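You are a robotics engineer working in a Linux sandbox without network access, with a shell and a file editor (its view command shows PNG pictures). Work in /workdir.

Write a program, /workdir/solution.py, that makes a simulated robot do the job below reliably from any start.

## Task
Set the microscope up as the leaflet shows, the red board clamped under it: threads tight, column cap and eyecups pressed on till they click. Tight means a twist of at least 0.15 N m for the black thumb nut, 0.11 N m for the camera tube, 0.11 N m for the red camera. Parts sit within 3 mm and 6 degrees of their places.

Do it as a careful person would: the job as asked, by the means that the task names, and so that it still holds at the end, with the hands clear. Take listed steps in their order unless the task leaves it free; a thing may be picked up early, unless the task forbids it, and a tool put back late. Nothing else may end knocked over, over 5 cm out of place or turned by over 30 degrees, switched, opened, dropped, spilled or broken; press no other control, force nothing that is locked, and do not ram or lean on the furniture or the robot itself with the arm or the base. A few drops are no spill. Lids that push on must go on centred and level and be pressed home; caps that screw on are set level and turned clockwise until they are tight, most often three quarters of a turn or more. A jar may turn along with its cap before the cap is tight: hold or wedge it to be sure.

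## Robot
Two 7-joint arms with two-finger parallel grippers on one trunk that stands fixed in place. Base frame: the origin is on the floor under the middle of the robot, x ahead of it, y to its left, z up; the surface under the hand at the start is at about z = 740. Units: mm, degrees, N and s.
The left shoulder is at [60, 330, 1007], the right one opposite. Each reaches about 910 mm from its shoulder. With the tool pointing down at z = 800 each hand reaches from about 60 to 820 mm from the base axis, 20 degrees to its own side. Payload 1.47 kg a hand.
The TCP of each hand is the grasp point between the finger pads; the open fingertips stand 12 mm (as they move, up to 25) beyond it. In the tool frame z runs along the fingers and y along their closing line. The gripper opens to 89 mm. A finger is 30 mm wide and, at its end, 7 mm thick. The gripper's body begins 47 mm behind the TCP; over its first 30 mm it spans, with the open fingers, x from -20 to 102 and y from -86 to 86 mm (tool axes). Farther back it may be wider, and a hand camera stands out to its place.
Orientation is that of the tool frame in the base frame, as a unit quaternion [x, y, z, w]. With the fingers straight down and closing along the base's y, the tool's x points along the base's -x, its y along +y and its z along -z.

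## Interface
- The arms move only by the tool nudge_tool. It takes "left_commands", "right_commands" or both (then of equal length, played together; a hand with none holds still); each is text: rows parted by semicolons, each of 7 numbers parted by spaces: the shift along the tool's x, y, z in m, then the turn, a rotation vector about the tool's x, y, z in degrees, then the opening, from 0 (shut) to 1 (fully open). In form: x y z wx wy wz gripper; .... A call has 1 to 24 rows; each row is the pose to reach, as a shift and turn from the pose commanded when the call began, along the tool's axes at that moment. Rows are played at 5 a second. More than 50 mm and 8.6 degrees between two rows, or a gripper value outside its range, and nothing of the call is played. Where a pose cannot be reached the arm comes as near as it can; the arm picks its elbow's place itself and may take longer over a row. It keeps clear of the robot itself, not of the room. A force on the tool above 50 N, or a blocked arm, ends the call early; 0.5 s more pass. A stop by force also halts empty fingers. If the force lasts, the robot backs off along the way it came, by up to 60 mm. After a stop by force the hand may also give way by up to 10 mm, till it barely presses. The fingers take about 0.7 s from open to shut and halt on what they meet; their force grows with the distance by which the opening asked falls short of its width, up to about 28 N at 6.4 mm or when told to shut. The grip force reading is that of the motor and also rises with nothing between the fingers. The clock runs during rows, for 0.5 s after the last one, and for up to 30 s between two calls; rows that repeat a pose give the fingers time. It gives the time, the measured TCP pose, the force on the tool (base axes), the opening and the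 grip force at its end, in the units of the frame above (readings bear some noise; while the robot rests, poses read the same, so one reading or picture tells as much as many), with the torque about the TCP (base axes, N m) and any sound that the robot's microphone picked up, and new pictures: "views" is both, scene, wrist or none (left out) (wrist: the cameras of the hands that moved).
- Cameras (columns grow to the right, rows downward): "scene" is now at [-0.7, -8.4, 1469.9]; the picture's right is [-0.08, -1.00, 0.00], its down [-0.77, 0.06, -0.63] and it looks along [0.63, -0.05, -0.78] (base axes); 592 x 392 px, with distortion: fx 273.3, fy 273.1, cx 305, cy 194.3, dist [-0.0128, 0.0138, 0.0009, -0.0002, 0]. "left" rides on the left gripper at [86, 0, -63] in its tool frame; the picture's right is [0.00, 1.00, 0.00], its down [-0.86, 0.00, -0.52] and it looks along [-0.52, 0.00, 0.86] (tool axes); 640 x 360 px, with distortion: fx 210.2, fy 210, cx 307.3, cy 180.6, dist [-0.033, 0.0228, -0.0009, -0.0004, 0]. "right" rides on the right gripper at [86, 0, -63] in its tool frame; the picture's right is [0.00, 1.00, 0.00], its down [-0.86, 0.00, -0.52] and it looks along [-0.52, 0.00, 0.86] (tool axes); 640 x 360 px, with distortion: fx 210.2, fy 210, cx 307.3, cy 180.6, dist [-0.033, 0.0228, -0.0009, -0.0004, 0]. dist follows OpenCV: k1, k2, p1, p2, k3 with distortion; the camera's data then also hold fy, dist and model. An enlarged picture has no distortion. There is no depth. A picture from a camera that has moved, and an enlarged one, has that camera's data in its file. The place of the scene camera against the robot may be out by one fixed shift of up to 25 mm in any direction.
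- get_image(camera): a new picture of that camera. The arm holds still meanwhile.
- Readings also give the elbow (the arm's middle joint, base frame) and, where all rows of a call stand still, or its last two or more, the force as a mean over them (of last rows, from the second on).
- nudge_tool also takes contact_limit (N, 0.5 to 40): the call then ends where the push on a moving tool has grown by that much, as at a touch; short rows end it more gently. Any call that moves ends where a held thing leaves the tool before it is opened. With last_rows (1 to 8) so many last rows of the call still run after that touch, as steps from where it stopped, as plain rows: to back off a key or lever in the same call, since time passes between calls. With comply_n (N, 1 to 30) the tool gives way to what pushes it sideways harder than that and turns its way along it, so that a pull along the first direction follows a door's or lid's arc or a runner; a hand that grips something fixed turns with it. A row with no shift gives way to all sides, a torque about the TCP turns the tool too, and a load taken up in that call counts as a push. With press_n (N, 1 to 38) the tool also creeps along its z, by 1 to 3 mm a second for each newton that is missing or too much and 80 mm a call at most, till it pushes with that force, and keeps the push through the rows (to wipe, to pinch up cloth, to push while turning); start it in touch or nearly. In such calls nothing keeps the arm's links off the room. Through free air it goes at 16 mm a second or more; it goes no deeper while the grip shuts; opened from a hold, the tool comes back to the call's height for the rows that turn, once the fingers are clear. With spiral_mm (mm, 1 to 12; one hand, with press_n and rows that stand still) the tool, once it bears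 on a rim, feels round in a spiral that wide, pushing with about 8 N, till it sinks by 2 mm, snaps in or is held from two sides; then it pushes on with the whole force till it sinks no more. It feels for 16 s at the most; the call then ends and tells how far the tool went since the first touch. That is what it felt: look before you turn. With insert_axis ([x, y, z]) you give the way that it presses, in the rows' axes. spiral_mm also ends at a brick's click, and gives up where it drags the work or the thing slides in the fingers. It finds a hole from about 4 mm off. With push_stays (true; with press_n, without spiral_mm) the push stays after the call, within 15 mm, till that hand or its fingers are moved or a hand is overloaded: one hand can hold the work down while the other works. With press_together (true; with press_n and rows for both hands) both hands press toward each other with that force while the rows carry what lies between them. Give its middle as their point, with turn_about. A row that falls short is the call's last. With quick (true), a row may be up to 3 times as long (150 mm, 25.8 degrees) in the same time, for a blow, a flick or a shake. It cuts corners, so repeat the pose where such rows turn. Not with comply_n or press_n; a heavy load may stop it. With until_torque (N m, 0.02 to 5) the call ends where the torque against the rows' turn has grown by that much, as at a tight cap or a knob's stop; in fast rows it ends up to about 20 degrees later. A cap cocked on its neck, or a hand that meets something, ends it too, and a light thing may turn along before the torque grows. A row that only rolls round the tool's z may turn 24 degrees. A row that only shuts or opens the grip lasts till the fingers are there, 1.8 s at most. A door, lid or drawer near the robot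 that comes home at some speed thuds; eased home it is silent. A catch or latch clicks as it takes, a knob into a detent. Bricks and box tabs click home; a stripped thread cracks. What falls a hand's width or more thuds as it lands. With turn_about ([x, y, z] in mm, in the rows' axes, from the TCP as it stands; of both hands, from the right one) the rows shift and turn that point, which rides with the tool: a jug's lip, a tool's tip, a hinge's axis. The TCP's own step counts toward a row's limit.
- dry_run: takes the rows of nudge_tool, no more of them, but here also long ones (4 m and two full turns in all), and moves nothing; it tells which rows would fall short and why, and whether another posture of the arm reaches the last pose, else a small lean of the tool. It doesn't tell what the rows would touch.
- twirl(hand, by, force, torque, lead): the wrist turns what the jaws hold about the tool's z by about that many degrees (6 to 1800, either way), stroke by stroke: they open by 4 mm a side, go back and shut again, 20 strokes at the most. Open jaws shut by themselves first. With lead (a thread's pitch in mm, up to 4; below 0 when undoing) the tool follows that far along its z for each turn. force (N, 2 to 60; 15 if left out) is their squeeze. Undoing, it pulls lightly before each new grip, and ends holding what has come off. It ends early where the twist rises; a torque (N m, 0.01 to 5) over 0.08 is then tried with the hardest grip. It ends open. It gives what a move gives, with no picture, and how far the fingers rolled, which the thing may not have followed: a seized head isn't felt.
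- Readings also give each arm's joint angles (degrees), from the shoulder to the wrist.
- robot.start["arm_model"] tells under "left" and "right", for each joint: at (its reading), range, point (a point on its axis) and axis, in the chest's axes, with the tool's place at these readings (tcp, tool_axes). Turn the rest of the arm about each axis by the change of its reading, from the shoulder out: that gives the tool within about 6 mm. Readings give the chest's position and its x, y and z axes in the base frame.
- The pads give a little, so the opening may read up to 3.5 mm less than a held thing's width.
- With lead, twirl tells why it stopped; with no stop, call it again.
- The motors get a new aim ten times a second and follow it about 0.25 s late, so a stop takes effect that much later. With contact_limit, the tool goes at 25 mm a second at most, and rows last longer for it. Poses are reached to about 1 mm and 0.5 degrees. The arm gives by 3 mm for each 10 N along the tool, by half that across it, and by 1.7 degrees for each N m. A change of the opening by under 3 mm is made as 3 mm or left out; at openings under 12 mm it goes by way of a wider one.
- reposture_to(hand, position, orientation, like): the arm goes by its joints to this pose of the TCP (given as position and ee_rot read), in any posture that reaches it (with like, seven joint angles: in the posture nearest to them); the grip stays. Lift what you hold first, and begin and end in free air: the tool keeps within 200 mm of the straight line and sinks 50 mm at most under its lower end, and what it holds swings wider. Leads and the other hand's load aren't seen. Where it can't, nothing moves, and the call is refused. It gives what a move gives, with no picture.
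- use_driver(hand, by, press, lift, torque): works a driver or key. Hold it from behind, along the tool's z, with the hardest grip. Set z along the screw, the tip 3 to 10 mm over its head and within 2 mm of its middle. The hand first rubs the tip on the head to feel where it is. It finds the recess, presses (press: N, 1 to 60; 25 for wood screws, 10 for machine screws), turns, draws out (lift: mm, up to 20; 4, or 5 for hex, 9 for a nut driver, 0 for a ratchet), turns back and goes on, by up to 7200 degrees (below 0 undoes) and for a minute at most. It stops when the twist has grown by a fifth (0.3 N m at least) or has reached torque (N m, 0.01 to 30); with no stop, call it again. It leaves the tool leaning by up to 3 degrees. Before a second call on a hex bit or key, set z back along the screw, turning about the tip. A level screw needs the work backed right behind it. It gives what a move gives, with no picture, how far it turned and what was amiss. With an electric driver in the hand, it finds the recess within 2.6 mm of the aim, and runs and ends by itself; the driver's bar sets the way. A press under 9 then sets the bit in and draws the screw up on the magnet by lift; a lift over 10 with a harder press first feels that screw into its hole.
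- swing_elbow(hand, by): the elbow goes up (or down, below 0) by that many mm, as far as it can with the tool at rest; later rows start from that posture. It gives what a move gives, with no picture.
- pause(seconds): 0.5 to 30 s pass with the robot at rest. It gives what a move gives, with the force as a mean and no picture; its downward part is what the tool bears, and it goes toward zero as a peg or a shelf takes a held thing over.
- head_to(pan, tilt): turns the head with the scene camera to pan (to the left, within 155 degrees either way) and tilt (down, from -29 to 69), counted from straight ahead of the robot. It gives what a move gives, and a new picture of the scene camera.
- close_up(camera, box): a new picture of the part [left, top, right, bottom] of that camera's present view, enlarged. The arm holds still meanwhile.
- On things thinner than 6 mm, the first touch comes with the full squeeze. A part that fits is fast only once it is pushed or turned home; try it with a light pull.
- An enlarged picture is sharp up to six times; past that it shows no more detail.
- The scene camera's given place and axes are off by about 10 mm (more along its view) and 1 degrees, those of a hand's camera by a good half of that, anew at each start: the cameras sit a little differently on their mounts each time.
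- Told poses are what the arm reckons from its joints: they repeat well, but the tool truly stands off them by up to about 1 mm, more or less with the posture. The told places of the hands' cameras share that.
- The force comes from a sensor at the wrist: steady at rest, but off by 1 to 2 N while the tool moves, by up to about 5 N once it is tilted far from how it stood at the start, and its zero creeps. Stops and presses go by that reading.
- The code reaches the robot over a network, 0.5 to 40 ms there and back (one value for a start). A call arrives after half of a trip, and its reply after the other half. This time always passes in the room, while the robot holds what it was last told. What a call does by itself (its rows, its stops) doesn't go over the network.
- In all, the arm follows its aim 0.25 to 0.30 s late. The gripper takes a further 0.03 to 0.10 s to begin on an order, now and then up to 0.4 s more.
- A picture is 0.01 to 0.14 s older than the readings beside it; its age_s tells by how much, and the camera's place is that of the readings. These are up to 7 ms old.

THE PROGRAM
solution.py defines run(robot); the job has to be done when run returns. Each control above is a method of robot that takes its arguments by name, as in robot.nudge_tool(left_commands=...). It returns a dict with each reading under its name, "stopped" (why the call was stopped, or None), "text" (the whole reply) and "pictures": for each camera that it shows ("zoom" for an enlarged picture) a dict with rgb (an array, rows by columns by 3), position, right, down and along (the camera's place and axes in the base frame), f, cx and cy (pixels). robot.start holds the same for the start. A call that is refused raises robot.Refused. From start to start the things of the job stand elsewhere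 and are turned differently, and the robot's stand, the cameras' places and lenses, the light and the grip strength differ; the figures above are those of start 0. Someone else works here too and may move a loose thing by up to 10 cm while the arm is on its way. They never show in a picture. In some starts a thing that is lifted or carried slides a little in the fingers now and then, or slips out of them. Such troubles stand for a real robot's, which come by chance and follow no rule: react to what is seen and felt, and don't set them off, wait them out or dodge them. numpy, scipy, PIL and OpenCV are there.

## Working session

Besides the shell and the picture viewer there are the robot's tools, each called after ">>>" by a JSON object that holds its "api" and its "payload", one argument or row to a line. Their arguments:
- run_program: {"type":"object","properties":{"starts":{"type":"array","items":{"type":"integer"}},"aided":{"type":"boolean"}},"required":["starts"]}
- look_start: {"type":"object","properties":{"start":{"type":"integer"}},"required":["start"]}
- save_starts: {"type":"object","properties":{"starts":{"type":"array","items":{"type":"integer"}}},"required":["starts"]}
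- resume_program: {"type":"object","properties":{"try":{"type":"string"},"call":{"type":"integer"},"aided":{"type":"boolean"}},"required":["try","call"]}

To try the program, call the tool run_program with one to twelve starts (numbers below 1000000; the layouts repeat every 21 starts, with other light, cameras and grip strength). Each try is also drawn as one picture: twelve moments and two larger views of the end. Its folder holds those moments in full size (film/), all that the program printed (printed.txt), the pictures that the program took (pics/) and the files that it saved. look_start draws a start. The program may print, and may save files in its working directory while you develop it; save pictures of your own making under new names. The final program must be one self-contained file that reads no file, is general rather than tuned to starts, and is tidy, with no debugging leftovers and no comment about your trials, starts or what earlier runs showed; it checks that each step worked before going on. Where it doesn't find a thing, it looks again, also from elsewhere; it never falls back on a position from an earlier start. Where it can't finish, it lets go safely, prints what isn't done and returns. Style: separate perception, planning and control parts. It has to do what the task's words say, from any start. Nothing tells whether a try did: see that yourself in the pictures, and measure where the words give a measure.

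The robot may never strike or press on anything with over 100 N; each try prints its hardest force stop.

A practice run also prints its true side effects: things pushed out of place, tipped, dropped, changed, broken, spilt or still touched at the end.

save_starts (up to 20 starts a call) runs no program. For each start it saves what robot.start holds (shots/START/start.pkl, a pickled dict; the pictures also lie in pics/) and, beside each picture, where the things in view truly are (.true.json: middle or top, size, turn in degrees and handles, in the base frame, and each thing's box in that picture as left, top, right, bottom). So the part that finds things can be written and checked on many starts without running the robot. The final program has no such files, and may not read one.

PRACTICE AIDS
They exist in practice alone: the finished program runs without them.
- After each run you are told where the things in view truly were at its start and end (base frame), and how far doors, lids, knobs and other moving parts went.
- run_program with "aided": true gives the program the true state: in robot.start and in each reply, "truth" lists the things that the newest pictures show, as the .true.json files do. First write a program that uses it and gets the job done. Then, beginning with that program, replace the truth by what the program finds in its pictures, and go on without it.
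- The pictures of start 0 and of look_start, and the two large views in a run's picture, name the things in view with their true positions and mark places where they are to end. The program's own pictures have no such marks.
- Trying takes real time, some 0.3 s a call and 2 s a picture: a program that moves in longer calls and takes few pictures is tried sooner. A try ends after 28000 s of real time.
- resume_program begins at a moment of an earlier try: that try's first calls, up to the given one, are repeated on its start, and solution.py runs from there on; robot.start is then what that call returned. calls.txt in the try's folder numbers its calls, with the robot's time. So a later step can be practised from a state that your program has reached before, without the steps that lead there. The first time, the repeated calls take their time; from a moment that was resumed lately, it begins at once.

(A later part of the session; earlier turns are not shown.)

```bash
cd /workdir; cat src/60_control.py src/70_job.py src/45_scene.py
```

```text
# =====================================================================================
# Control: one hand, with its camera and its senses
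# =====================================================================================

class Trouble(Exception):
    """Something went otherwise than planned."""


class Hand:
    """The aim is where the tool would be without a load; the rows of a call count from there."""

    MOST_ROWS, SWING, GIVE = 24, 7.0, np.array([0.15, 0.15, 0.3])
    POSTURE = [-112, 44, 127, 116, -34, 94, -110]

    def __init__(self, robot, limb):
        self.robot, self.limb, self.name = robot, limb, limb.name
        self.read(robot.start)
        self.camera = Camera(robot.start['pictures'][self.name], self.frame)
        self.aim, self.opening = self.frame, WIDEST
        self.load = self.held = None

    def read(self, reply):
        def reading(name):
            return np.array(reply[f'{self.name}_{name}'], float)
        self.frame = pose(reading('position'), Rotation.from_quat(reading('ee_rot')).as_matrix())
        self.force, self.torque, self.width = reading('wrist_force'), reading('ft_torque'), float(reading('grip_width'))
        self.stopped, self.text = reply['stopped'], reply['text']

    def rows(self, frames):
        twists = [twist_of(inverse(self.aim) @ frame) / (1000, 1000, 1000, 1, 1, 1) for frame in frames]
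        text = ';'.join(' '.join(f'{value:.5f}' for value in (*twist, self.opening / WIDEST)) for twist in twists)
        return {f'{self.name}_commands': text}

    def play(self, frames, loaded=False, **options):
        """Sends the tool through the frames; tells whether it got to the last without a stop."""
        for first in range(0, len(frames), self.MOST_ROWS):
            part = frames[first:first + self.MOST_ROWS]
            self.read(self.robot.nudge_tool(**self.rows(part), **options))
            distance, angle = gap(part[-1], self.frame)
            if self.stopped or 'press_n' in options or distance > (15 if loaded else 2) or angle > 3:
                self.aim = self.frame
            else:
                self.aim = part[-1] if loaded else blend(part[-1], self.frame, 0.5)
            if self.load:
                self.load.frame = self.frame @ self.held
                if self.width < 1.5:
                    self.load = None
                    raise Trouble('it slipped out of the fingers')
            if self.stopped or distance > 15:
                return False
        return True

    def steps(self, start, end, stride):
        distance, angle = gap(start, end)
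        count = int(max(distance / stride, angle / self.SWING)) + 1
        return [blend(start, end, (k + 1) / count) for k in range(count)]

    def glide(self, target, stride=30.0, **options):
        return self.play(self.steps(self.aim, target, stride), **options)

    def travel(self, target, bodies):
        """Takes the tool, with what it holds, to the target round the bodies."""
        balls = hand_balls(round(max(self.opening, self.width)), 12)
        if self.load:
            balls = np.vstack([balls, shape_balls(self.load.shape, self.held)])
        states = find_way(self.limb, self.aim, target, balls, [body for body in bodies if body is not self.load])
        if states is None:
            raise Trouble('there is no free way')
        legs = [self.limb.between(*ends, 30 if self.load else 40, self.SWING)[1:] for ends in zip(states, states[1:])]
        if not self.play(np.concatenate(legs)):
            raise Trouble('the arm did not get there')

    def take_posture(self):
        """Puts the elbow up and out, where the hand stands."""
        self.read(self.robot.reposture_to(
            hand=self.name, position=self.aim[:3, 3].tolist(), like=self.POSTURE,
            orientation=Rotation.from_matrix(self.aim[:3, :3]).as_quat().tolist()))
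        self.aim = self.frame

    def set_opening(self, opening):
        self.opening, self.load = float(np.clip(opening, 0, WIDEST)), None
        self.play([self.aim], loaded=True)

    def yield_to(self, force):
        """Moves as far as the arm is bent by this force, so that it no longer pushes."""
        self.play([self.aim @ pose(self.GIVE * (force @ self.aim[:3, :3]))], loaded=True)
        self.aim = self.frame

    def view(self, box):
        picture = self.robot.close_up(camera=self.name, box=[int(round(side)) for side in box])['pictures']['zoom']
        return View(picture, self.camera, self.width)

    def view_of(self, points):
        return self.view(self.camera.box_round(carry(inverse(self.frame), points)))


# =====================================================================================
# Control: the job
# =====================================================================================

SURVEY_BOX, FINGER_BOXES = (125, 0, 489, 205), ((70, 195, 300, 324), (315, 195, 545, 324))
SURVEY_LANES = {'left': (510, 300, 90), 'right': (-560, -340, -120)}


def surroundings(body, margin):
    """The corners of a box round the body."""
    points = carry(body.frame, body.shape.hull)
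    return np.vstack([points + margin * side * axis for side in SIDES for axis in (X, Y, Z)])


class Job:
    def __init__(self, robot):
        self.hands = [Hand(robot, Limb(name, (60, 330 * side, 1007))) for name, side in zip(('left', 'right'), SIDES)]
        self.scene = Scene()

    def hand_of(self, leg):
        return next(hand for hand in self.hands if hand.limb is leg.limb)

    def go_home(self, hand):
        hand.travel(hand.limb.home, self.scene.things)
        hand.opening = WIDEST
        hand.take_posture()

    def first_survey(self):
        for hand in self.hands:
            self.go_home(hand)
        finger_views = []
        views = self.survey_views(finger_views)
        self.scene.find_fixtures(views, finger_views)
        self.scene.find_loose(self.wanted(), views)

    def wanted(self):
        return [KINDS[step.kind] for step in STEPS if step.name not in self.scene.placed]

    def survey_views(self, finger_views=None):
        views = []
        for hand in self.hands:
            lanes = SURVEY_LANES[hand.name]
            spots = [(516, y, 0) for y in lanes] + [(685, y, 11) for y in lanes[::-1]]
            for index, (x, y, pitch) in enumerate(spots):
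                hand.travel(shift(x, y, 1050) @ turn(Y, -pitch) @ DOWN, self.scene.things)
                if finger_views is not None and index == 0:
                    finger_views += [hand.view(box) for box in FINGER_BOXES]
                views.append(hand.view(SURVEY_BOX))
            self.go_home(hand)
        return views

    def plan(self, thing, goal):
        holds = [(hand.limb, grasp) for hand in self.hands for grasp in grasps_of(thing.kind)]
        bodies, stations = self.scene.others(thing), [lying_station(thing), goal]
        legs, cost = next(RouteSearch(thing.kind, stations, holds, bodies).routes(), (None, np.inf))
        if cost > 10:
            stations += spare_stations(thing, bodies, self.scene.outline)
            legs, cost = next(RouteSearch(thing.kind, stations, holds, bodies).routes(), (None, np.inf))
        if legs is None:
            raise Trouble('no hand can take it')
        return legs[0]

    def revised(self, leg, thing):
        """The same leg for the thing as it is now known to lie, if that is still free."""
        frame = thing.kind.nearest(thing.frame, leg.pick.frame)
        station = replace(leg.pick.station, frames=[frame])
        search = RouteSearch(thing.kind, [station], [(leg.limb, leg.grasp)], self.scene.others(thing))
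        cost, visit = search.visit(station, leg.limb, leg.grasp, frame)
        if np.isinf(cost + search.hopes[0].min()) or gap(frame, leg.pick.frame)[0] > 15:
            return None
        return replace(leg, pick=visit)

    def approach(self, thing, goal):
        """Brings a hand close over the thing, looking at it on the way; gives the leg that it begins."""
        leg, busy = None, None
        for _ in range(5):
            leg = leg or self.plan(thing, goal)
            hand = self.hand_of(leg)
            if busy not in (None, hand):
                self.go_home(busy)
            busy, views = hand, []
            hand.travel(leg.pick.hover, self.scene.things)
            for back in (None, 65):
                if back:
                    hand.opening = leg.pick.opening
                    hand.glide(leg.pick.tool @ shift(z=-back))
                views.append(hand.view_of(surroundings(thing, 6 if back else 20)))
                if not self.scene.refit(thing, views):
                    raise Trouble('it is not where it was')
                leg = self.revised(leg, thing)
                if leg is None:
                    break
            else:
                return leg
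        raise Trouble('no grasp holds up to a close look')

    def pick(self, leg, thing):
        hand, visit = self.hand_of(leg), leg.pick
        hand.opening = visit.opening
        hand.glide(visit.tool @ shift(z=-30))
        way = hand.steps(hand.aim, visit.tool @ shift(z=-4), 4) + hand.steps(visit.tool @ shift(z=-4), visit.tool, 1.5)
        if not hand.play(way, contact_limit=6):
            raise Trouble('the fingers met something')
        hand.set_opening(0)
        if abs(hand.width - leg.grasp.width) > 5:
            raise Trouble('the fingers did not get hold of it')
        off = twist_of(inverse(hand.frame) @ visit.tool) * (1, 0, 1, 0, 1, 0)
        hand.load, hand.held = thing, frame_of(off) @ inverse(leg.grasp.tool)
        hand.glide(visit.lifted, stride=10)

    def sight(self, hand, thing, parent=None, mouth=None):
        """Looks how the thing sits in the fingers, and where its seat is; gives the tool in the thing's frame."""
        def square(reach):
            return carry(mouth, [(x * reach, y * reach, 0) for x, y in CORNERS]) if parent else np.zeros((0, 3))

        view = hand.view_of(np.vstack([surroundings(thing, 6), square(20)]))
        thing.frame = view.tool @ hand.held
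        if not self.scene.refit_held(thing, view):
            raise Trouble('it is not seen in the fingers')
        hand.held = inverse(view.tool) @ thing.frame
        if parent:
            views = [view, hand.view_of(square(130))]
            if not self.scene.refit_stand(views):
                raise Trouble('the microscope is not where it was')
            if parent.kind.loose:
                self.scene.refit_placed(parent, views, 0.4)
        return inverse(hand.held)

    def lower(self, hand, target, axis, guided):
        """Lowers the held thing along the axis till it bears; gives how far it is from the target."""
        heights = sorted({*np.arange(guided + 3, guided - 4, -1.2), *np.linspace(guided - 4, 3, 8 * (guided > 12)),
                          *np.arange(min(3, guided - 4), -3.5, -1.0)}, reverse=True)
        hand.glide(moved(target, axis * (guided + 5)), stride=12)
        hand.play([moved(target, axis * height) for height in heights], contact_limit=5)
        return (hand.frame[:3, 3] - target[:3, 3]) @ axis

    def release(self, hand, visit):
        hand.set_opening(visit.opening)
        hand.glide(hand.aim @ shift(z=-visit.station.standoff), stride=15)

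    def put_down(self, leg, thing):
        hand, visit = self.hand_of(leg), leg.put
        hand.travel(visit.lifted, self.scene.things)
        tool = self.sight(hand, thing)
        self.lower(hand, visit.frame @ tool, Z, 3)
        thing.frame = visit.frame
        self.release(hand, visit)

    def install(self, leg, thing, step):
        hand, visit, parent = self.hand_of(leg), leg.put, self.scene.placed[step.parent]
        spun = inverse(parent.frame) @ visit.frame
        hand.travel(visit.lifted, self.scene.things)
        tool = self.sight(hand, thing, parent, visit.frame @ shift(z=step.guided))
        seat = parent.frame @ spun
        axis, free = seat[:3, 2], hand.force
        left = self.lower(hand, seat @ tool, axis, step.guided)
        if left > 2.5 and not (step.twist or step.clicks):
            hand.play([hand.aim] * 3, press_n=10, spiral_mm=4, insert_axis=(-axis @ hand.aim[:3, :3]).tolist())
            hand.yield_to(hand.force - free)
            left = self.lower(hand, moved(hand.frame, -axis * ((hand.frame - seat @ tool)[:3, 3] @ axis)), axis, 0)
        if step.clicks:
            hand.play([hand.aim] * 15, press_n=35, insert_axis=(-axis @ hand.aim[:3, :3]).tolist())
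        if step.twist:
            self.screw(hand, visit, tool, step, free)
        else:
            hand.yield_to(hand.force - free + 3 * axis * (step.drop > 0))
        self.release(hand, visit)
        thing.frame = thing.kind.nearest(thing.frame @ shift(z=-step.drop), parent.frame @ step.seat)
        self.scene.placed[step.name] = thing
        self.check(hand, thing, step)

    def screw(self, hand, visit, tool, step, free):
        for _ in range(16):
            start = hand.aim @ inverse(tool)
            stroke = [start @ turn(Z, -STROKE * share) @ shift(z=-0.3 * share) @ tool for share in np.linspace(0, 1, 25)[1:]]
            if not hand.play(stroke, loaded=True, until_torque=1.3 * step.twist):
                break
            hand.set_opening(visit.opening)
            back = [start @ turn(Z, -STROKE * share) @ shift(z=-0.3) @ tool for share in np.linspace(1, 0, 14)[1:]]
            hand.play(back, loaded=True)
            hand.set_opening(0)

    def check(self, hand, thing, step):
        parent = self.scene.placed[step.parent]
        view = hand.view_of(surroundings(thing, 15))
        self.scene.refit_placed(thing, [view], 1.5)
        return thing.kind.apart(thing.frame, parent.frame @ step.seat)

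    def recover(self):
        """Lets go, brings the hands home and looks over the table anew."""
        for hand in self.hands:
            if gap(hand.frame, hand.limb.home)[0] > 20:
                hand.set_opening(hand.width + 8)
                hand.glide(hand.aim @ shift(z=-50))
                self.go_home(hand)
        self.scene.find_loose(self.wanted(), self.survey_views())

    def attempt(self, step):
        things = self.scene.loose(KINDS[step.kind])
        if not things:
            raise Trouble('it is not found')
        thing = max(things, key=lambda thing: thing.centre[1])
        while step.name not in self.scene.placed:
            goal = seat_station(step, self.scene.placed[step.parent].frame @ step.seat)
            leg = self.approach(thing, goal)
            self.pick(leg, thing)
            if leg.put.station.final:
                self.install(leg, thing, step)
            else:
                self.put_down(leg, thing)
            self.go_home(self.hand_of(leg))

    def do(self, step):
        for _ in range(3):
            try:
                return self.attempt(step)
            except Trouble:
                self.recover()
        raise Trouble(step.name)


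def run(robot):
    job = Job(robot)
    job.first_survey()
    for step in STEPS:
        job.do(step)


# =====================================================================================
# Perception: what is known of the table, kept up to date by close looks
# =====================================================================================

FIXTURES = [kind for kind in KINDS.values() if not kind.loose]


class Scene:
    def __init__(self):
        self.things, self.placed, self.outline = [], {}, None

    def others(self, *things):
        return [thing for thing in self.things if thing not in things]

    def loose(self, kind):
        return [thing for thing in self.things if thing.kind is kind and thing not in self.placed.values()]

    def evidence(self, views, explained):
        evidence = [Evidence(view, self.outline) for view in views]
        for item, body in product(evidence, explained):
            item.explain(body)
        return evidence

    def find_fixtures(self, views, finger_views):
        """Finds the table and what stands fixed on it, and with their help how the cameras sit."""
        cameras = {view.camera for view in views}
        for camera in cameras:
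            camera.table_colour = table_colour_of([view for view in views if view.camera is camera])
            calibrate_mount([view for view in finger_views if view.camera is camera])
        self.outline = table_outline(self.evidence(views, ()))
        evidence = self.evidence(views, ())
        self.things = [guess.thing for guess in find_things(FIXTURES, evidence, self.outline)]
        self.placed = {thing.kind.name: thing for thing in self.things if thing.kind.name == 'base'}
        flat = [thing for thing in self.things if thing.kind.name != 'leaflet']
        sightings = [(thing, view) for thing in flat for view in views_of(thing, evidence, len(views))]
        sightings += [(view.cover[0], view.uncovered()) for view in finger_views]
        unknowns = [FreeMount(camera.mount) for camera in cameras]
        unknowns += [FreeBody([thing], (8, 8, 0.5, 0.1, 0.1, 3)) for thing in flat]
        fit_edges(sightings, unknowns, stages=COARSE_TO_FINE + COARSE_TO_FINE[-1:])

    def find_loose(self, kinds, views):
        """Keeps the loose things that are still where they were, and finds the rest of these kinds."""
        fixed = [thing for thing in self.things if not thing.kind.loose or thing in self.placed.values()]
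        evidence, missing, kept = self.evidence(views, fixed), list(kinds), []
        for thing in self.others(*fixed):
            guess = best_of([Guess(Thing(thing.kind, thing.frame))], evidence, self.others(thing))
            if guess.support > Guess.SURE and guess.share > 0.1 and thing.kind.apart(thing.frame, guess.thing.frame)[0] < 4:
                kept.append(thing)
                missing.remove(thing.kind)
        for item, thing in product(evidence, kept):
            item.explain(thing)
        found = [guess.thing for guess in find_things(missing, evidence, self.outline, fixed + kept)]
        self.things = fixed + kept + found
        for thing in found:
            self.settle(thing, thing.centre + Z)

    def settle(self, thing, eye):
        """Takes a thing that is seen nearly in a stable attitude, or nearly on a top, to be so; gives its slack."""
        middle, slack = pose(thing.centre), np.array([1.5, 1.5, 1.5, 2, 2, 2.0])
        for up in [thing.frame[:3, :3] @ rest[2, :3] for rest in thing.kind.rests]:
            if angle_between(up, Z) < 3:
                thing.frame = middle @ inverse(aligned(pose(), up)) @ inverse(middle) @ thing.frame
                slack[3:5] = 0.01
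        corners = carry(thing.frame, thing.shape.hull)
        foot = corners[corners[:, 2] < corners[:, 2].min() + 0.3].mean(axis=0)
        fixtures = [other for other in self.things if not other.kind.loose]
        tops = [top for top in TOPS if all(other.distance([[*foot[:2], top + 4]])[0] > -1.5 for other in fixtures)]
        rise = min((top - corners[:, 2].min() for top in tops), key=abs, default=np.inf)
        if -3.5 < rise < 6:
            sight = unit(eye - thing.centre)
            thing.frame, slack[2] = moved(thing.frame, sight * rise / max(sight[2], 0.5)), 0.05
        return slack

    def refit(self, thing, views):
        """Fits a lying thing to close views; tells whether it is there."""
        others = self.others(thing)
        evidence = self.evidence(views, others)
        trial = Thing(thing.kind, thing.frame)
        guess = Guess(trial, support=scout_edges([trial], views, np.array([2.5, 2.5, 1.5, 1.5, 1.5, 3]), others))
        if guess.weigh(evidence).support < Guess.CLEAR:
            rival = best_of(variants(thing.kind, thing.frame, evidence, True), evidence, others)
            guess = max(guess, rival, key=lambda guess: guess.merit)
        if guess.support < Guess.LIKELY or guess.share < 0.02:
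            return False
        thing.frame = guess.thing.frame
        scout_edges([thing], views[-1:], self.settle(thing, views[-1].eye), others)
        return True

    def refit_held(self, thing, view):
        """Fits a thing between the pads, where it can only have slid or turned; tells whether it is there."""
        tool, others, guesses = view.tool, self.others(thing), []
        for slide in (0, 4, 10):
            trial = Thing(thing.kind, thing.frame)
            if slide:
                spread = (slide, 0, slide, 0, 2 * slide, 0)
                trial.frame = climb(trial.shape, trial.frame, self.evidence([view], others), spread, axes=tool[:3, :3])
            guesses.append((scout_edges([trial], [view], np.array([2, 0.3, 1, 0.3, 2, 0.3]), others, tool), trial.frame))
            if guesses[0][0] > Guess.CLEAR:
                break
        support, thing.frame = max(guesses, key=lambda guess: guess[0])
        return support > Guess.LIKELY

    def refit_stand(self, views):
        """Fits what has been set up so far, as a whole; tells whether it is there."""
        stand = list(self.placed.values())
        base = stand[0].frame
        upright = shift(*base[:2, 3], TABLE) @ turn(Z, heading(base[:3, 0])) @ inverse(base)
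        for thing in stand:
            thing.frame = upright @ thing.frame
        return scout_edges(stand, views, np.array([2, 2, 0.1, 0.02, 0.02, 0.7]), self.others(*stand)) > Guess.LIKELY

    def refit_placed(self, thing, views, play):
        """Fits a thing that sits on the microscope, within its play (mm); tells whether it is there."""
        spread = play * np.array([1, 1, 0.5, 1.2, 1.2, 1.5])
        return scout_edges([thing], views, spread, self.others(thing), thing.frame @ pose(thing.shape.centre)) > Guess.LIKELY
```

```bash
cd /workdir; cat src/30_views.py; cat dev/harness.py dev/build.py dev/lg.sh
```

```text
# =====================================================================================
# Perception: pictures, and the fit of a shape's edges to them
# =====================================================================================

class Camera:
    """A hand's camera. Its offset (base axes) and its mount correct the place that it is told to have."""

    SIZE = np.array([640, 360])

    def __init__(self, picture, tool):
        self.focal, self.middle = picture['f'], np.array([picture['cx'], picture['cy']])
        self.offset = (tool @ HAND_CAMERA)[:3, 3] - picture['position']
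        self.mount, self.table_colour = pose(), None

    def box_round(self, points):
        """The part of its picture that shows these points of the tool's frame."""
        local = carry(inverse(HAND_CAMERA @ self.mount), points)
        pixels = (self.middle + self.focal * local[:, :2] / np.maximum(local[:, 2:], 20)).clip(0, self.SIZE)
        half = np.clip((np.ptp(pixels, axis=0) / self.SIZE).max(), 1 / 6, 0.9) * self.SIZE / 2
        middle = ((pixels.min(axis=0) + pixels.max(axis=0)) / 2).clip(half, self.SIZE - half)
        return [*(middle - half), *(middle + half)]


@lru_cache(maxsize=50)
def fingers_at(width):
    return Shape(finger_solids(width), 2.0)


class View:
    """An enlarged picture from a hand whose fingers, at this opening, cover a part of it."""

    def __init__(self, picture, camera, width):
        self.rgb, self.camera, self.mount = picture['rgb'], camera, camera.mount
        self.focal, self.middle = picture['f'], np.array([picture['cx'], picture['cy']])
        axes = np.array([picture['right'], picture['down'], picture['along']], float).T
        self.told = pose(picture['position'] + camera.offset, Rotation.from_matrix(axes).as_matrix())
        self.tool = self.told @ inverse(HAND_CAMERA)
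        self.size, self.cover = np.array(self.rgb.shape[1::-1]), [Body(fingers_at(width), self.tool)]

    def uncovered(self):
        view = copy(self)
        view.cover = []
        return view

    @property
    def frame(self):
        return self.told @ self.mount

    @property
    def eye(self):
        return self.frame[:3, 3]

    def project(self, points):
        local = carry(inverse(self.frame), points)
        return self.middle + self.focal * local[..., :2] / np.maximum(local[..., 2:], 1.0)

    def rays(self, pixels):
        local = np.c_[(pixels - self.middle) / self.focal, np.ones(len(pixels))]
        return local @ self.frame[:3, :3].T

    def holds(self, pixels, border=2):
        return np.all((pixels >= border) & (pixels <= self.size - 1 - border), axis=-1)

    def pixel_size(self, point):
        return carry(inverse(self.frame), point)[..., 2] / self.focal

    @cached_property
    def slopes(self):
        tone = cv2.GaussianBlur(np.sqrt(self.rgb.astype(np.float32) + 6), (0, 0), 0.9)
        red, green, blue = cv2.split(tone)
        tone = cv2.merge([(red + green + blue) / 3, 0.8 * (red - blue), 0.8 * (red - green)])
        return [cv2.Sobel(tone, cv2.CV_32F, dx, 1 - dx, scale=1 / 8) for dx in (1, 0)]

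    def steps_across(self, pixels, normals, reach):
        """Offset and strength of the colour step at each pixel along each normal, and the rise in brightness."""
        offsets = np.arange(-reach - 1, reach + 2, dtype=np.float32)
        tangents = normals[:, ::-1] * (-1, 1)
        slopes = [0, 0]
        for side, axis in product((-1.5, 0, 1.5), (0, 1)):
            at = ((pixels + side * tangents)[:, None] + offsets[:, None] * normals[:, None]).astype(np.float32)
            slopes[axis] += cv2.remap(self.slopes[axis], at, None, cv2.INTER_LINEAR) / 3
        rise, along = (slopes[0] * d[:, :1, None] + slopes[1] * d[:, 1:, None] for d in (normals, tangents))
        across, along = np.linalg.norm(rise, axis=2), np.linalg.norm(along, axis=2)
        before, here, after = across[:, :-2], across[:, 1:-1], across[:, 2:]
        strength = np.where((here >= before) & (here > after), here - 1.5 * along[:, 1:-1], 0).clip(min=0)
        exact = offsets[1:-1] + 0.5 * (before - after) / np.minimum(before - 2 * here + after, -1e-6)
        return exact, strength, rise[:, 1:-1, 0]


def visible_edges(body, view, others=()):
    """Indices, places, tangents and outward normals of the edge points in view, and which are contours."""
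    rows = body.shape.edges
    point, first, second, radius = rows[:, :3], rows[:, 3:6], rows[:, 6:9], rows[:, 9]
    sight = unit(carry(inverse(body.frame), view.eye) - point)
    facing = np.array([np.sum(first * sight, axis=1), np.sum(second * sight, axis=1)])
    contour = facing[0] * facing[1] < 0
    crease = (facing.min(axis=0) > 0.15) & (radius < 1.6)
    mix = np.where(contour, np.abs(facing[::-1]), 1.0)
    out = unit(first * mix[0][:, None] + second * mix[1][:, None])
    tangent = np.cross(first, second)
    local = point + radius[:, None] * out
    keep = np.flatnonzero((contour | crease) & (np.abs(np.sum(tangent * sight, axis=1)) < 0.93))
    keep = keep[view.holds(view.project(carry(body.frame, local[keep])), 4)]
    clear = local + 0.5 * out
    keep = keep[body.shape.distance(clear[keep]) > 0.02]
    for other in (body, *others, *view.cover):
        keep = keep[~other.hides(carry(body.frame, clear[keep]), view.eye)]
    return keep, local[keep], tangent[keep], out[keep], contour[keep]


class EdgeMatch:
    """The colour steps of one view that lie near a body's visible edges."""

    FAINT, CLEAR = 0.035, 0.25

    def __init__(self, body, view, reach, others=()):
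        self.body, self.view = body, view
        self.index, self.local, tangents, outward, self.contour = visible_edges(body, view, others)
        self.scale = view.pixel_size(body.centre)
        if not len(self.local):
            return
        self.pixels, along, out = (view.project(carry(body.frame, self.local + 0.2 * way))
                                   for way in (0, tangents, outward))
        self.normals = unit(along - self.pixels)[:, ::-1] * (1, -1)
        self.normals[np.sum(self.normals * (out - self.pixels), axis=1) < 0] *= -1
        offsets, strength, rise = view.steps_across(self.pixels, self.normals, int(np.clip(reach / self.scale, 3, 60)))
        dark = (body.shape.edge_paints[self.index] == 'dark')[:, None]
        strength[dark & np.where(self.contour[:, None], rise < -0.15, np.abs(rise) > 0.6)] = 0
        best = np.argsort(-strength, axis=1)[:, :5]
        self.offsets, strength = (np.take_along_axis(a, best, 1) for a in (offsets, strength))
        self.trust = np.clip((strength - self.FAINT) / (self.CLEAR - self.FAINT), 0, 1) ** 0.5

    def misfit(self, tolerance):
        """Offset (pixels) of the likeliest step from each edge point as it now projects, and its weight."""
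        went = np.einsum('ij,ij->i', self.view.project(carry(self.body.frame, self.local)) - self.pixels, self.normals)
        offsets = self.offsets - went[:, None]
        weights = self.trust * np.exp(-0.5 * (offsets / max(tolerance / self.scale, 0.7)) ** 2)
        best = weights.argmax(axis=1)[:, None]
        return np.take_along_axis(offsets, best, 1)[:, 0], np.take_along_axis(weights, best, 1)[:, 0]

    def agreement(self, went, tolerance):
        """How many edge points would lie on steps, for each row of distances (pixels) that they might go."""
        misses = (self.offsets - went[..., None]).astype(np.float32) / np.float32(max(tolerance / self.scale, 0.7))
        return (self.trust * np.exp(-0.5 * misses ** 2)).max(axis=2).sum(axis=1)

    def leverage(self, frame):
        """Pixels that each edge point moves for a unit twist of the body about the frame."""
        camera = self.view.frame
        points = carry(self.body.frame, self.local)
        seen = carry(inverse(camera), points)
        lean = -np.einsum('ij,ij->i', self.normals, seen[:, :2]) / seen[:, 2]
        pull = np.c_[self.normals, lean] * self.view.focal / seen[:, 2:] @ camera[:3, :3].T @ frame[:3, :3]
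        return np.c_[pull, np.radians(np.cross(carry(inverse(frame), points), pull))]


COARSE_TO_FINE = ((6.0, 2.5), (3.0, 1.2), (1.6, 0.6), (1.0, 0.3))


class Unknown:
    """A frame that a fit may change: it is expected to stay within a spread (mm, degrees) about a pivot."""

    def __init__(self, spread, pivot):
        self.weight, self.pivot, self.went = 1 / np.square(spread), pivot, np.zeros(6)


class FreeBody(Unknown):
    def __init__(self, bodies, spread, pivot=None):
        super().__init__(spread, pose(bodies[0].centre) if pivot is None else pivot)
        self.bodies = bodies

    def leverage(self, match):
        return match.leverage(self.pivot) * (match.body in self.bodies)

    def move(self, twist):
        for body in self.bodies:
            body.frame = self.pivot @ frame_of(twist) @ inverse(self.pivot) @ body.frame
        self.pivot = moved(self.pivot, self.pivot[:3, :3] @ twist[:3])


class FreeMount(Unknown):
    def __init__(self, mount):
        super().__init__((5, 5, 5, 0.4, 0.4, 0.4), mount)
        self.went = twist_of(mount)

    def leverage(self, match):
        return -match.leverage(match.view.frame) * (match.view.mount is self.pivot)

    def move(self, twist):
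        self.pivot[:] = self.pivot @ frame_of(twist)


def edge_matches(sightings, reach, others):
    shown = list({body: None for body, _ in sightings}) + list(others)
    matches = [EdgeMatch(body, view, reach, [other for other in shown if other is not body]) for body, view in sightings]
    return [match for match in matches if len(match.local)]


def fit_edges(sightings, unknowns, others=(), stages=COARSE_TO_FINE):
    """Changes the unknowns till the edges of each (body, view) lie on colour steps; gives the share that do."""
    weight = np.concatenate([unknown.weight for unknown in unknowns])
    support = []
    for reach, tolerance in stages:
        matches = edge_matches(sightings, reach, others)
        for _ in range(3):
            normal, support = np.diag(weight), []
            pull = -weight * np.concatenate([unknown.went for unknown in unknowns])
            for match in matches:
                offsets, trust = match.misfit(tolerance)
                leverage = np.hstack([unknown.leverage(match) for unknown in unknowns])
                weighted = leverage.T * trust / (4 * max(tolerance / match.scale, 1) ** 2)
                normal, pull = normal + weighted @ leverage, pull + weighted @ offsets
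                support += list(trust)
            for unknown, twist in zip(unknowns, np.linalg.solve(normal, pull).reshape(-1, 6)):
                unknown.move(twist)
                unknown.went += twist
    return np.sum(support) / max(len(support), 20)


def scout_edges(bodies, views, spread, others, pivot=None):
    """Like fit_edges for bodies that move as one, but first tries many places, so as not to take a wrong edge."""
    sightings, free = list(product(bodies, views)), FreeBody(bodies, spread, pivot)
    matches, chance = edge_matches(sightings, 3 * max(spread[:3]), others), np.random.default_rng(0)
    best = np.zeros((1, 6))
    for share, tolerance, count in ((1, 1.0, 700), (0.35, 0.7, 14), (0.15, 0.5, 10), (0.07, 0.35, 6)):
        tries = np.r_[best, best.repeat(count, axis=0) + chance.normal(size=(len(best) * count, 6)) * share * spread]
        score = sum(match.agreement(tries @ free.leverage(match).T, tolerance) for match in matches)
        best = tries[np.argsort(-(score + 1) * (1 - 0.01 * np.square(tries) @ free.weight))[:30]]
    free.move(best[0])
    free.went += best[0]
    return fit_edges(sightings, [free], others, COARSE_TO_FINE[2:] + COARSE_TO_FINE[3:])


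# ---------------- development harness (not part of the final program) ----------------
import pickle as _pk, base64 as _b64, time as _tm, traceback as _tb, zlib as _z
np.set_printoptions(precision=1, suppress=True, linewidth=200)
class _Dev:
    n = 0; replies = []; states = {}; shots = []; f = None; t0 = _tm.time(); job = None; npic = 0; quiet = False
def say(*a):
    if _Dev.f: print(*a, file=_Dev.f, flush=True)
def _v(a, k=1): return '(' + ' '.join('%.*f' % (k, x) for x in a) + ')'
class _Rec:
    def __init__(s, robot): s.robot = robot; s.start = robot.start; s.Refused = robot.Refused
    def __getattr__(s, name):
        def call(**k):
            _Dev.n += 1
            try: r = getattr(s.robot, name)(**k)
            except s.Refused as e:
                _Dev.replies.append((name, k, str(e))); say('  #%d REFUSED' % _Dev.n, name, e); raise
            q = dict(r); q['pictures'] = {c: {a: b for a, b in p.items() if a != 'rgb'} for c, p in r.get('pictures', {}).items()}
            _Dev.replies.append((name, k, q))
            if name == 'close_up':
                _Dev.npic += 1; r['pictures']['zoom']['index'] = _Dev.npic - 1
            h = k.get('hand') or ('left' if 'left_commands' in k else 'right' if 'right_commands' in k else None)
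            if h and h + '_position' in r:
                extra = [l for l in r['text'].split('\n') if l and not l.startswith(('left_', 'right_', 'time', 'chest', 'head pan')) and 'joints allow' not in l]
                opts = {a: b for a, b in k.items() if not a.endswith('commands') and a not in ('hand', 'position', 'orientation', 'like', 'insert_axis')}
                say('  #%d t%.0f %s %s%s p%s F%s T%s w%.1f g%.0f %s %s' % (_Dev.n, r['time'], name[:5], h[0], k.get(h + '_commands', '').count(';') + 1, _v(r[h + '_position']), _v(r[h + '_wrist_force']), _v(r[h + '_ft_torque'], 2), r[h + '_grip_width'], r[h + '_grip_force'], opts or '', ' | '.join(extra).replace('the force on the tool changed by as much as was asked; the commanded pose now lies on the row\'s line, as far along as the tool got', 'TOUCH')[:400]))
            return r
        return call
def _state(job):
    sc = job.scene
    return dict(n=_Dev.n, npic=_Dev.npic, things=[(t.kind.name, t.frame.tolist()) for t in sc.things], placed={k: sc.things.index(t) for k, t in sc.placed.items()}, outline=sc.outline.tolist(),
                hands=[dict(mount=h.camera.mount.tolist(), colour=h.camera.table_colour.tolist(), aim=h.aim.tolist(), opening=h.opening, offset=h.camera.offset.tolist(), focal=h.camera.focal, middle=h.camera.middle.tolist()) for h in job.hands])
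def _restore(job, st):
    sc = job.scene; sc.things = [Thing(KINDS[n], np.array(f)) for n, f in st['things']]; sc.placed = {k: sc.things[i] for k, i in st['placed'].items()}; sc.outline = np.array(st['outline'])
    for h, d in zip(job.hands, st['hands']):
        h.camera.mount[:] = d['mount']; h.camera.table_colour = np.array(d['colour']); h.aim = np.array(d['aim']); h.opening = d['opening']; h.camera.offset = np.array(d['offset']); h.camera.focal = d['focal']; h.camera.middle = np.array(d['middle'])
    _Dev.n = st['n']
_vinit = View.__init__
def _vi(s, picture, *a):
    _vinit(s, picture, *a); s.index = picture.get('index'); s.meta = ({**{k: v for k, v in picture.items() if k != 'rgb'}, 'position': s.told[:3, 3]}, a[1])
View.__init__ = _vi
_fit = fit_edges
def fit_edges(*a, **k):
    _Dev.q = _fit(*a, **k); _Dev.qs.append(_Dev.q); return _Dev.q
_Dev.qs = []
def _shot(tag, views, things):
    for v in views: _Dev.shots.append(dict(tag=tag, n=_Dev.n, index=v.index, meta=v.meta, mount=v.mount.copy(), things=[(t.kind.name, t.frame.copy()) for t in things], others=[(t.kind.name, t.frame.copy()) for t in _Dev.job.scene.others(*things)]))
def _wrap(cls, name):
    def deco(f):
        if not hasattr(cls, name): return
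        old = getattr(cls, name)
        def new(*a, **k):
            _Dev.qs = []; return f(old, *a, **k)
        setattr(cls, name, new)
    return deco
def _qs(): return 'q' + _v(_Dev.qs[-9:], 2)
@_wrap(Scene, 'refit')
def _(old, s, thing, views):
    f = thing.frame.copy(); r = old(s, thing, views); _shot('lie ' + thing.kind.name, views[-1:], [thing])
    say(' refit', thing.kind.name, r, _v(thing.centre), 'tilt %.1f' % angle_between(thing.frame[:3, 2], Z), 'd', _v(thing.centre - carry(f, thing.shape.centre)), 'a%.1f' % thing.kind.apart(f, thing.frame)[1], _qs(), 'shot', len(_Dev.shots) - 1); return r
@_wrap(Scene, 'refit_held')
def _(old, s, thing, view):
    f = thing.frame.copy(); r = old(s, thing, view); _shot('held ' + thing.kind.name, [view], [thing])
    say(' held', r, _v(twist_of(inverse(view.tool) @ thing.frame @ inverse(f) @ view.tool)), _qs(), 'shot', len(_Dev.shots) - 1); return r
@_wrap(Scene, 'refit_stand')
def _(old, s, views):
    r = old(s, views); _shot('stand', views, list(s.placed.values()))
    say(' stand', r, 'base', _v(twist_of(s.placed['base'].frame)), _qs(), 'shot', len(_Dev.shots) - 1); return r
@_wrap(Scene, 'refit_placed')
def _(old, s, thing, views, play):
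    f = thing.frame.copy(); r = old(s, thing, views, play); _shot('placed', views[:1], [thing])
    say(' placed', thing.kind.name, r, _v(twist_of(inverse(f) @ thing.frame)), _qs(), 'shot', len(_Dev.shots) - 1); return r
_ti = Trouble.__init__
def _tinit(s, *a): _ti(s, *a); say(' !! TROUBLE', *a); print('!', _Dev.n, _Dev.step, *a)
Trouble.__init__ = _tinit; _Dev.step = ''
@_wrap(Scene, 'find_loose')
def _(old, s, kinds, views):
    t = _tm.time(); r = old(s, kinds, views); _shot('survey', views, s.things)
    say(' survey %.0fs' % (_tm.time() - t), len(s.things), '; '.join('%s%s t%.0f' % (t.kind.name, _v(t.centre, 0), angle_between(t.frame[:3, 2], Z)) for t in s.things))
    say(' mounts', [_v(twist_of(h.camera.mount), 2) for h in _Dev.job.hands]); return r
def _desc(l):
    def v(x):
        s = l.limb.state(x.tool); return '(%d,%d,%d l%d r%d o%d)' % (*x.frame[:3, 3], np.hypot(*s[3:5]), l.limb.roll(x.tool)[1], x.opening)
    return '%s w%d g%d/%.1f %s>%s' % (l.limb.name, l.grasp.width, angle_between(l.grasp.tool[:3, 2], -Z), l.grasp.cost, v(l.pick), v(l.put))
@_wrap(Job, 'plan')
def _(old, s, *a, **k):
    t = _tm.time(); r = old(s, *a, **k); say(' plan %.1fs' % (_tm.time() - t), _desc(r)); return r
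@_wrap(Job, 'lower')
def _(old, s, *a, **k):
    r = old(s, *a, **k); say(' lower left %.1f' % r); return r
_vo = Hand.view
def _view(s, box):
    _Dev.last = _vo(s, box); return _Dev.last
Hand.view = _view
@_wrap(Job, 'check')
def _(old, s, hand, thing, step):
    f = thing.frame.copy(); r = old(s, hand, thing, step)
    seat = s.scene.placed[step.parent].frame @ step.seat
    say(' check', 'felt', _v(twist_of(inverse(seat) @ thing.kind.nearest(f, seat))), 'seen', _v(twist_of(inverse(seat) @ thing.kind.nearest(thing.frame, seat))), _qs(), 'shot', len(_Dev.shots) - 1); return r
@_wrap(Job, 'do')
def _(old, s, step):
    if step.name in s.scene.placed: return True
    _Dev.step = step.name; _Dev.states.setdefault(step.name, _state(s)); say('== %s  call %d  real %.0fs' % (step.name, _Dev.n, _tm.time() - _Dev.t0))
    if step.name == UNTIL: raise SystemExit
    return old(s, step)
@_wrap(Job, '__init__')
def _(old, s, robot):
    old(s, robot); _Dev.job = s
@_wrap(Job, 'first_survey')
def _(old, s):
    return _restore(s, STATE) if STATE else old(s)
_run = run
def run(robot):
    if not _Dev.f: _Dev.f = open('log.txt', 'w')
    rec = _Rec(robot); start = dict(robot.start)
    if STATE: start['pictures'] = {n: dict(f=210, cx=320, cy=180, position=np.zeros(3)) for n in ('left', 'right')}; rec.start = start
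    try: _run(rec)
    except SystemExit: pass
    except Exception: say(_tb.format_exc()); print(_tb.format_exc()[-150:])
    finally:
        start['pictures'] = {c: {a: b for a, b in p.items() if a != 'rgb'} for c, p in start['pictures'].items()}
        if not _Dev.quiet: _pk.dump(dict(start=start, replies=_Dev.replies, states=_Dev.states, shots=_Dev.shots, resumed=STATE), open('rec.pkl', 'wb'))
        print('calls', _Dev.n, 'placed', len(_Dev.job.scene.placed) - 1, 'real %.0fs' % (_tm.time() - _Dev.t0))
"""build.py final | build.py dev [until=STEP] [from=RUN_DIR_PREFIX:STEP] [extra=FILE]"""
import sys,glob,pickle
src=''.join(open(f).read() for f in sorted(glob.glob('/workdir/src/*.py')))
if sys.argv[1]=='dev':
    o=dict(a.split('=',1) for a in sys.argv[2:]); st=None
    if 'from' in o:
        r,step=o['from'].split(':'); d=glob.glob('/workdir/runs/%s*'%r)[0]
        st=pickle.load(open(d+'/rec.pkl','rb'))['states'][step]; print('resume try',d.split('/')[-1],'call',st['n'])
    src+='\nUNTIL=%r\nSTATE=%r\n'%(o.get('until'),st)+open('/workdir/dev/harness.py').read()
    if 'extra' in o: src+=open(o['extra']).read()
open('/workdir/solution.py','w').write(src); compile(src,'solution.py','exec')
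#!/bin/bash
# lg.sh RUN [from-pattern] [to-pattern]
f=$(ls -d /workdir/runs/$1* | head -1)/log.txt
sed -n "/${2:-== }/,/${3:-ZZZZ}/p" $f | grep -v '^ *File\|^    \|^Traceback' | cut -c1-${W:-300}
```

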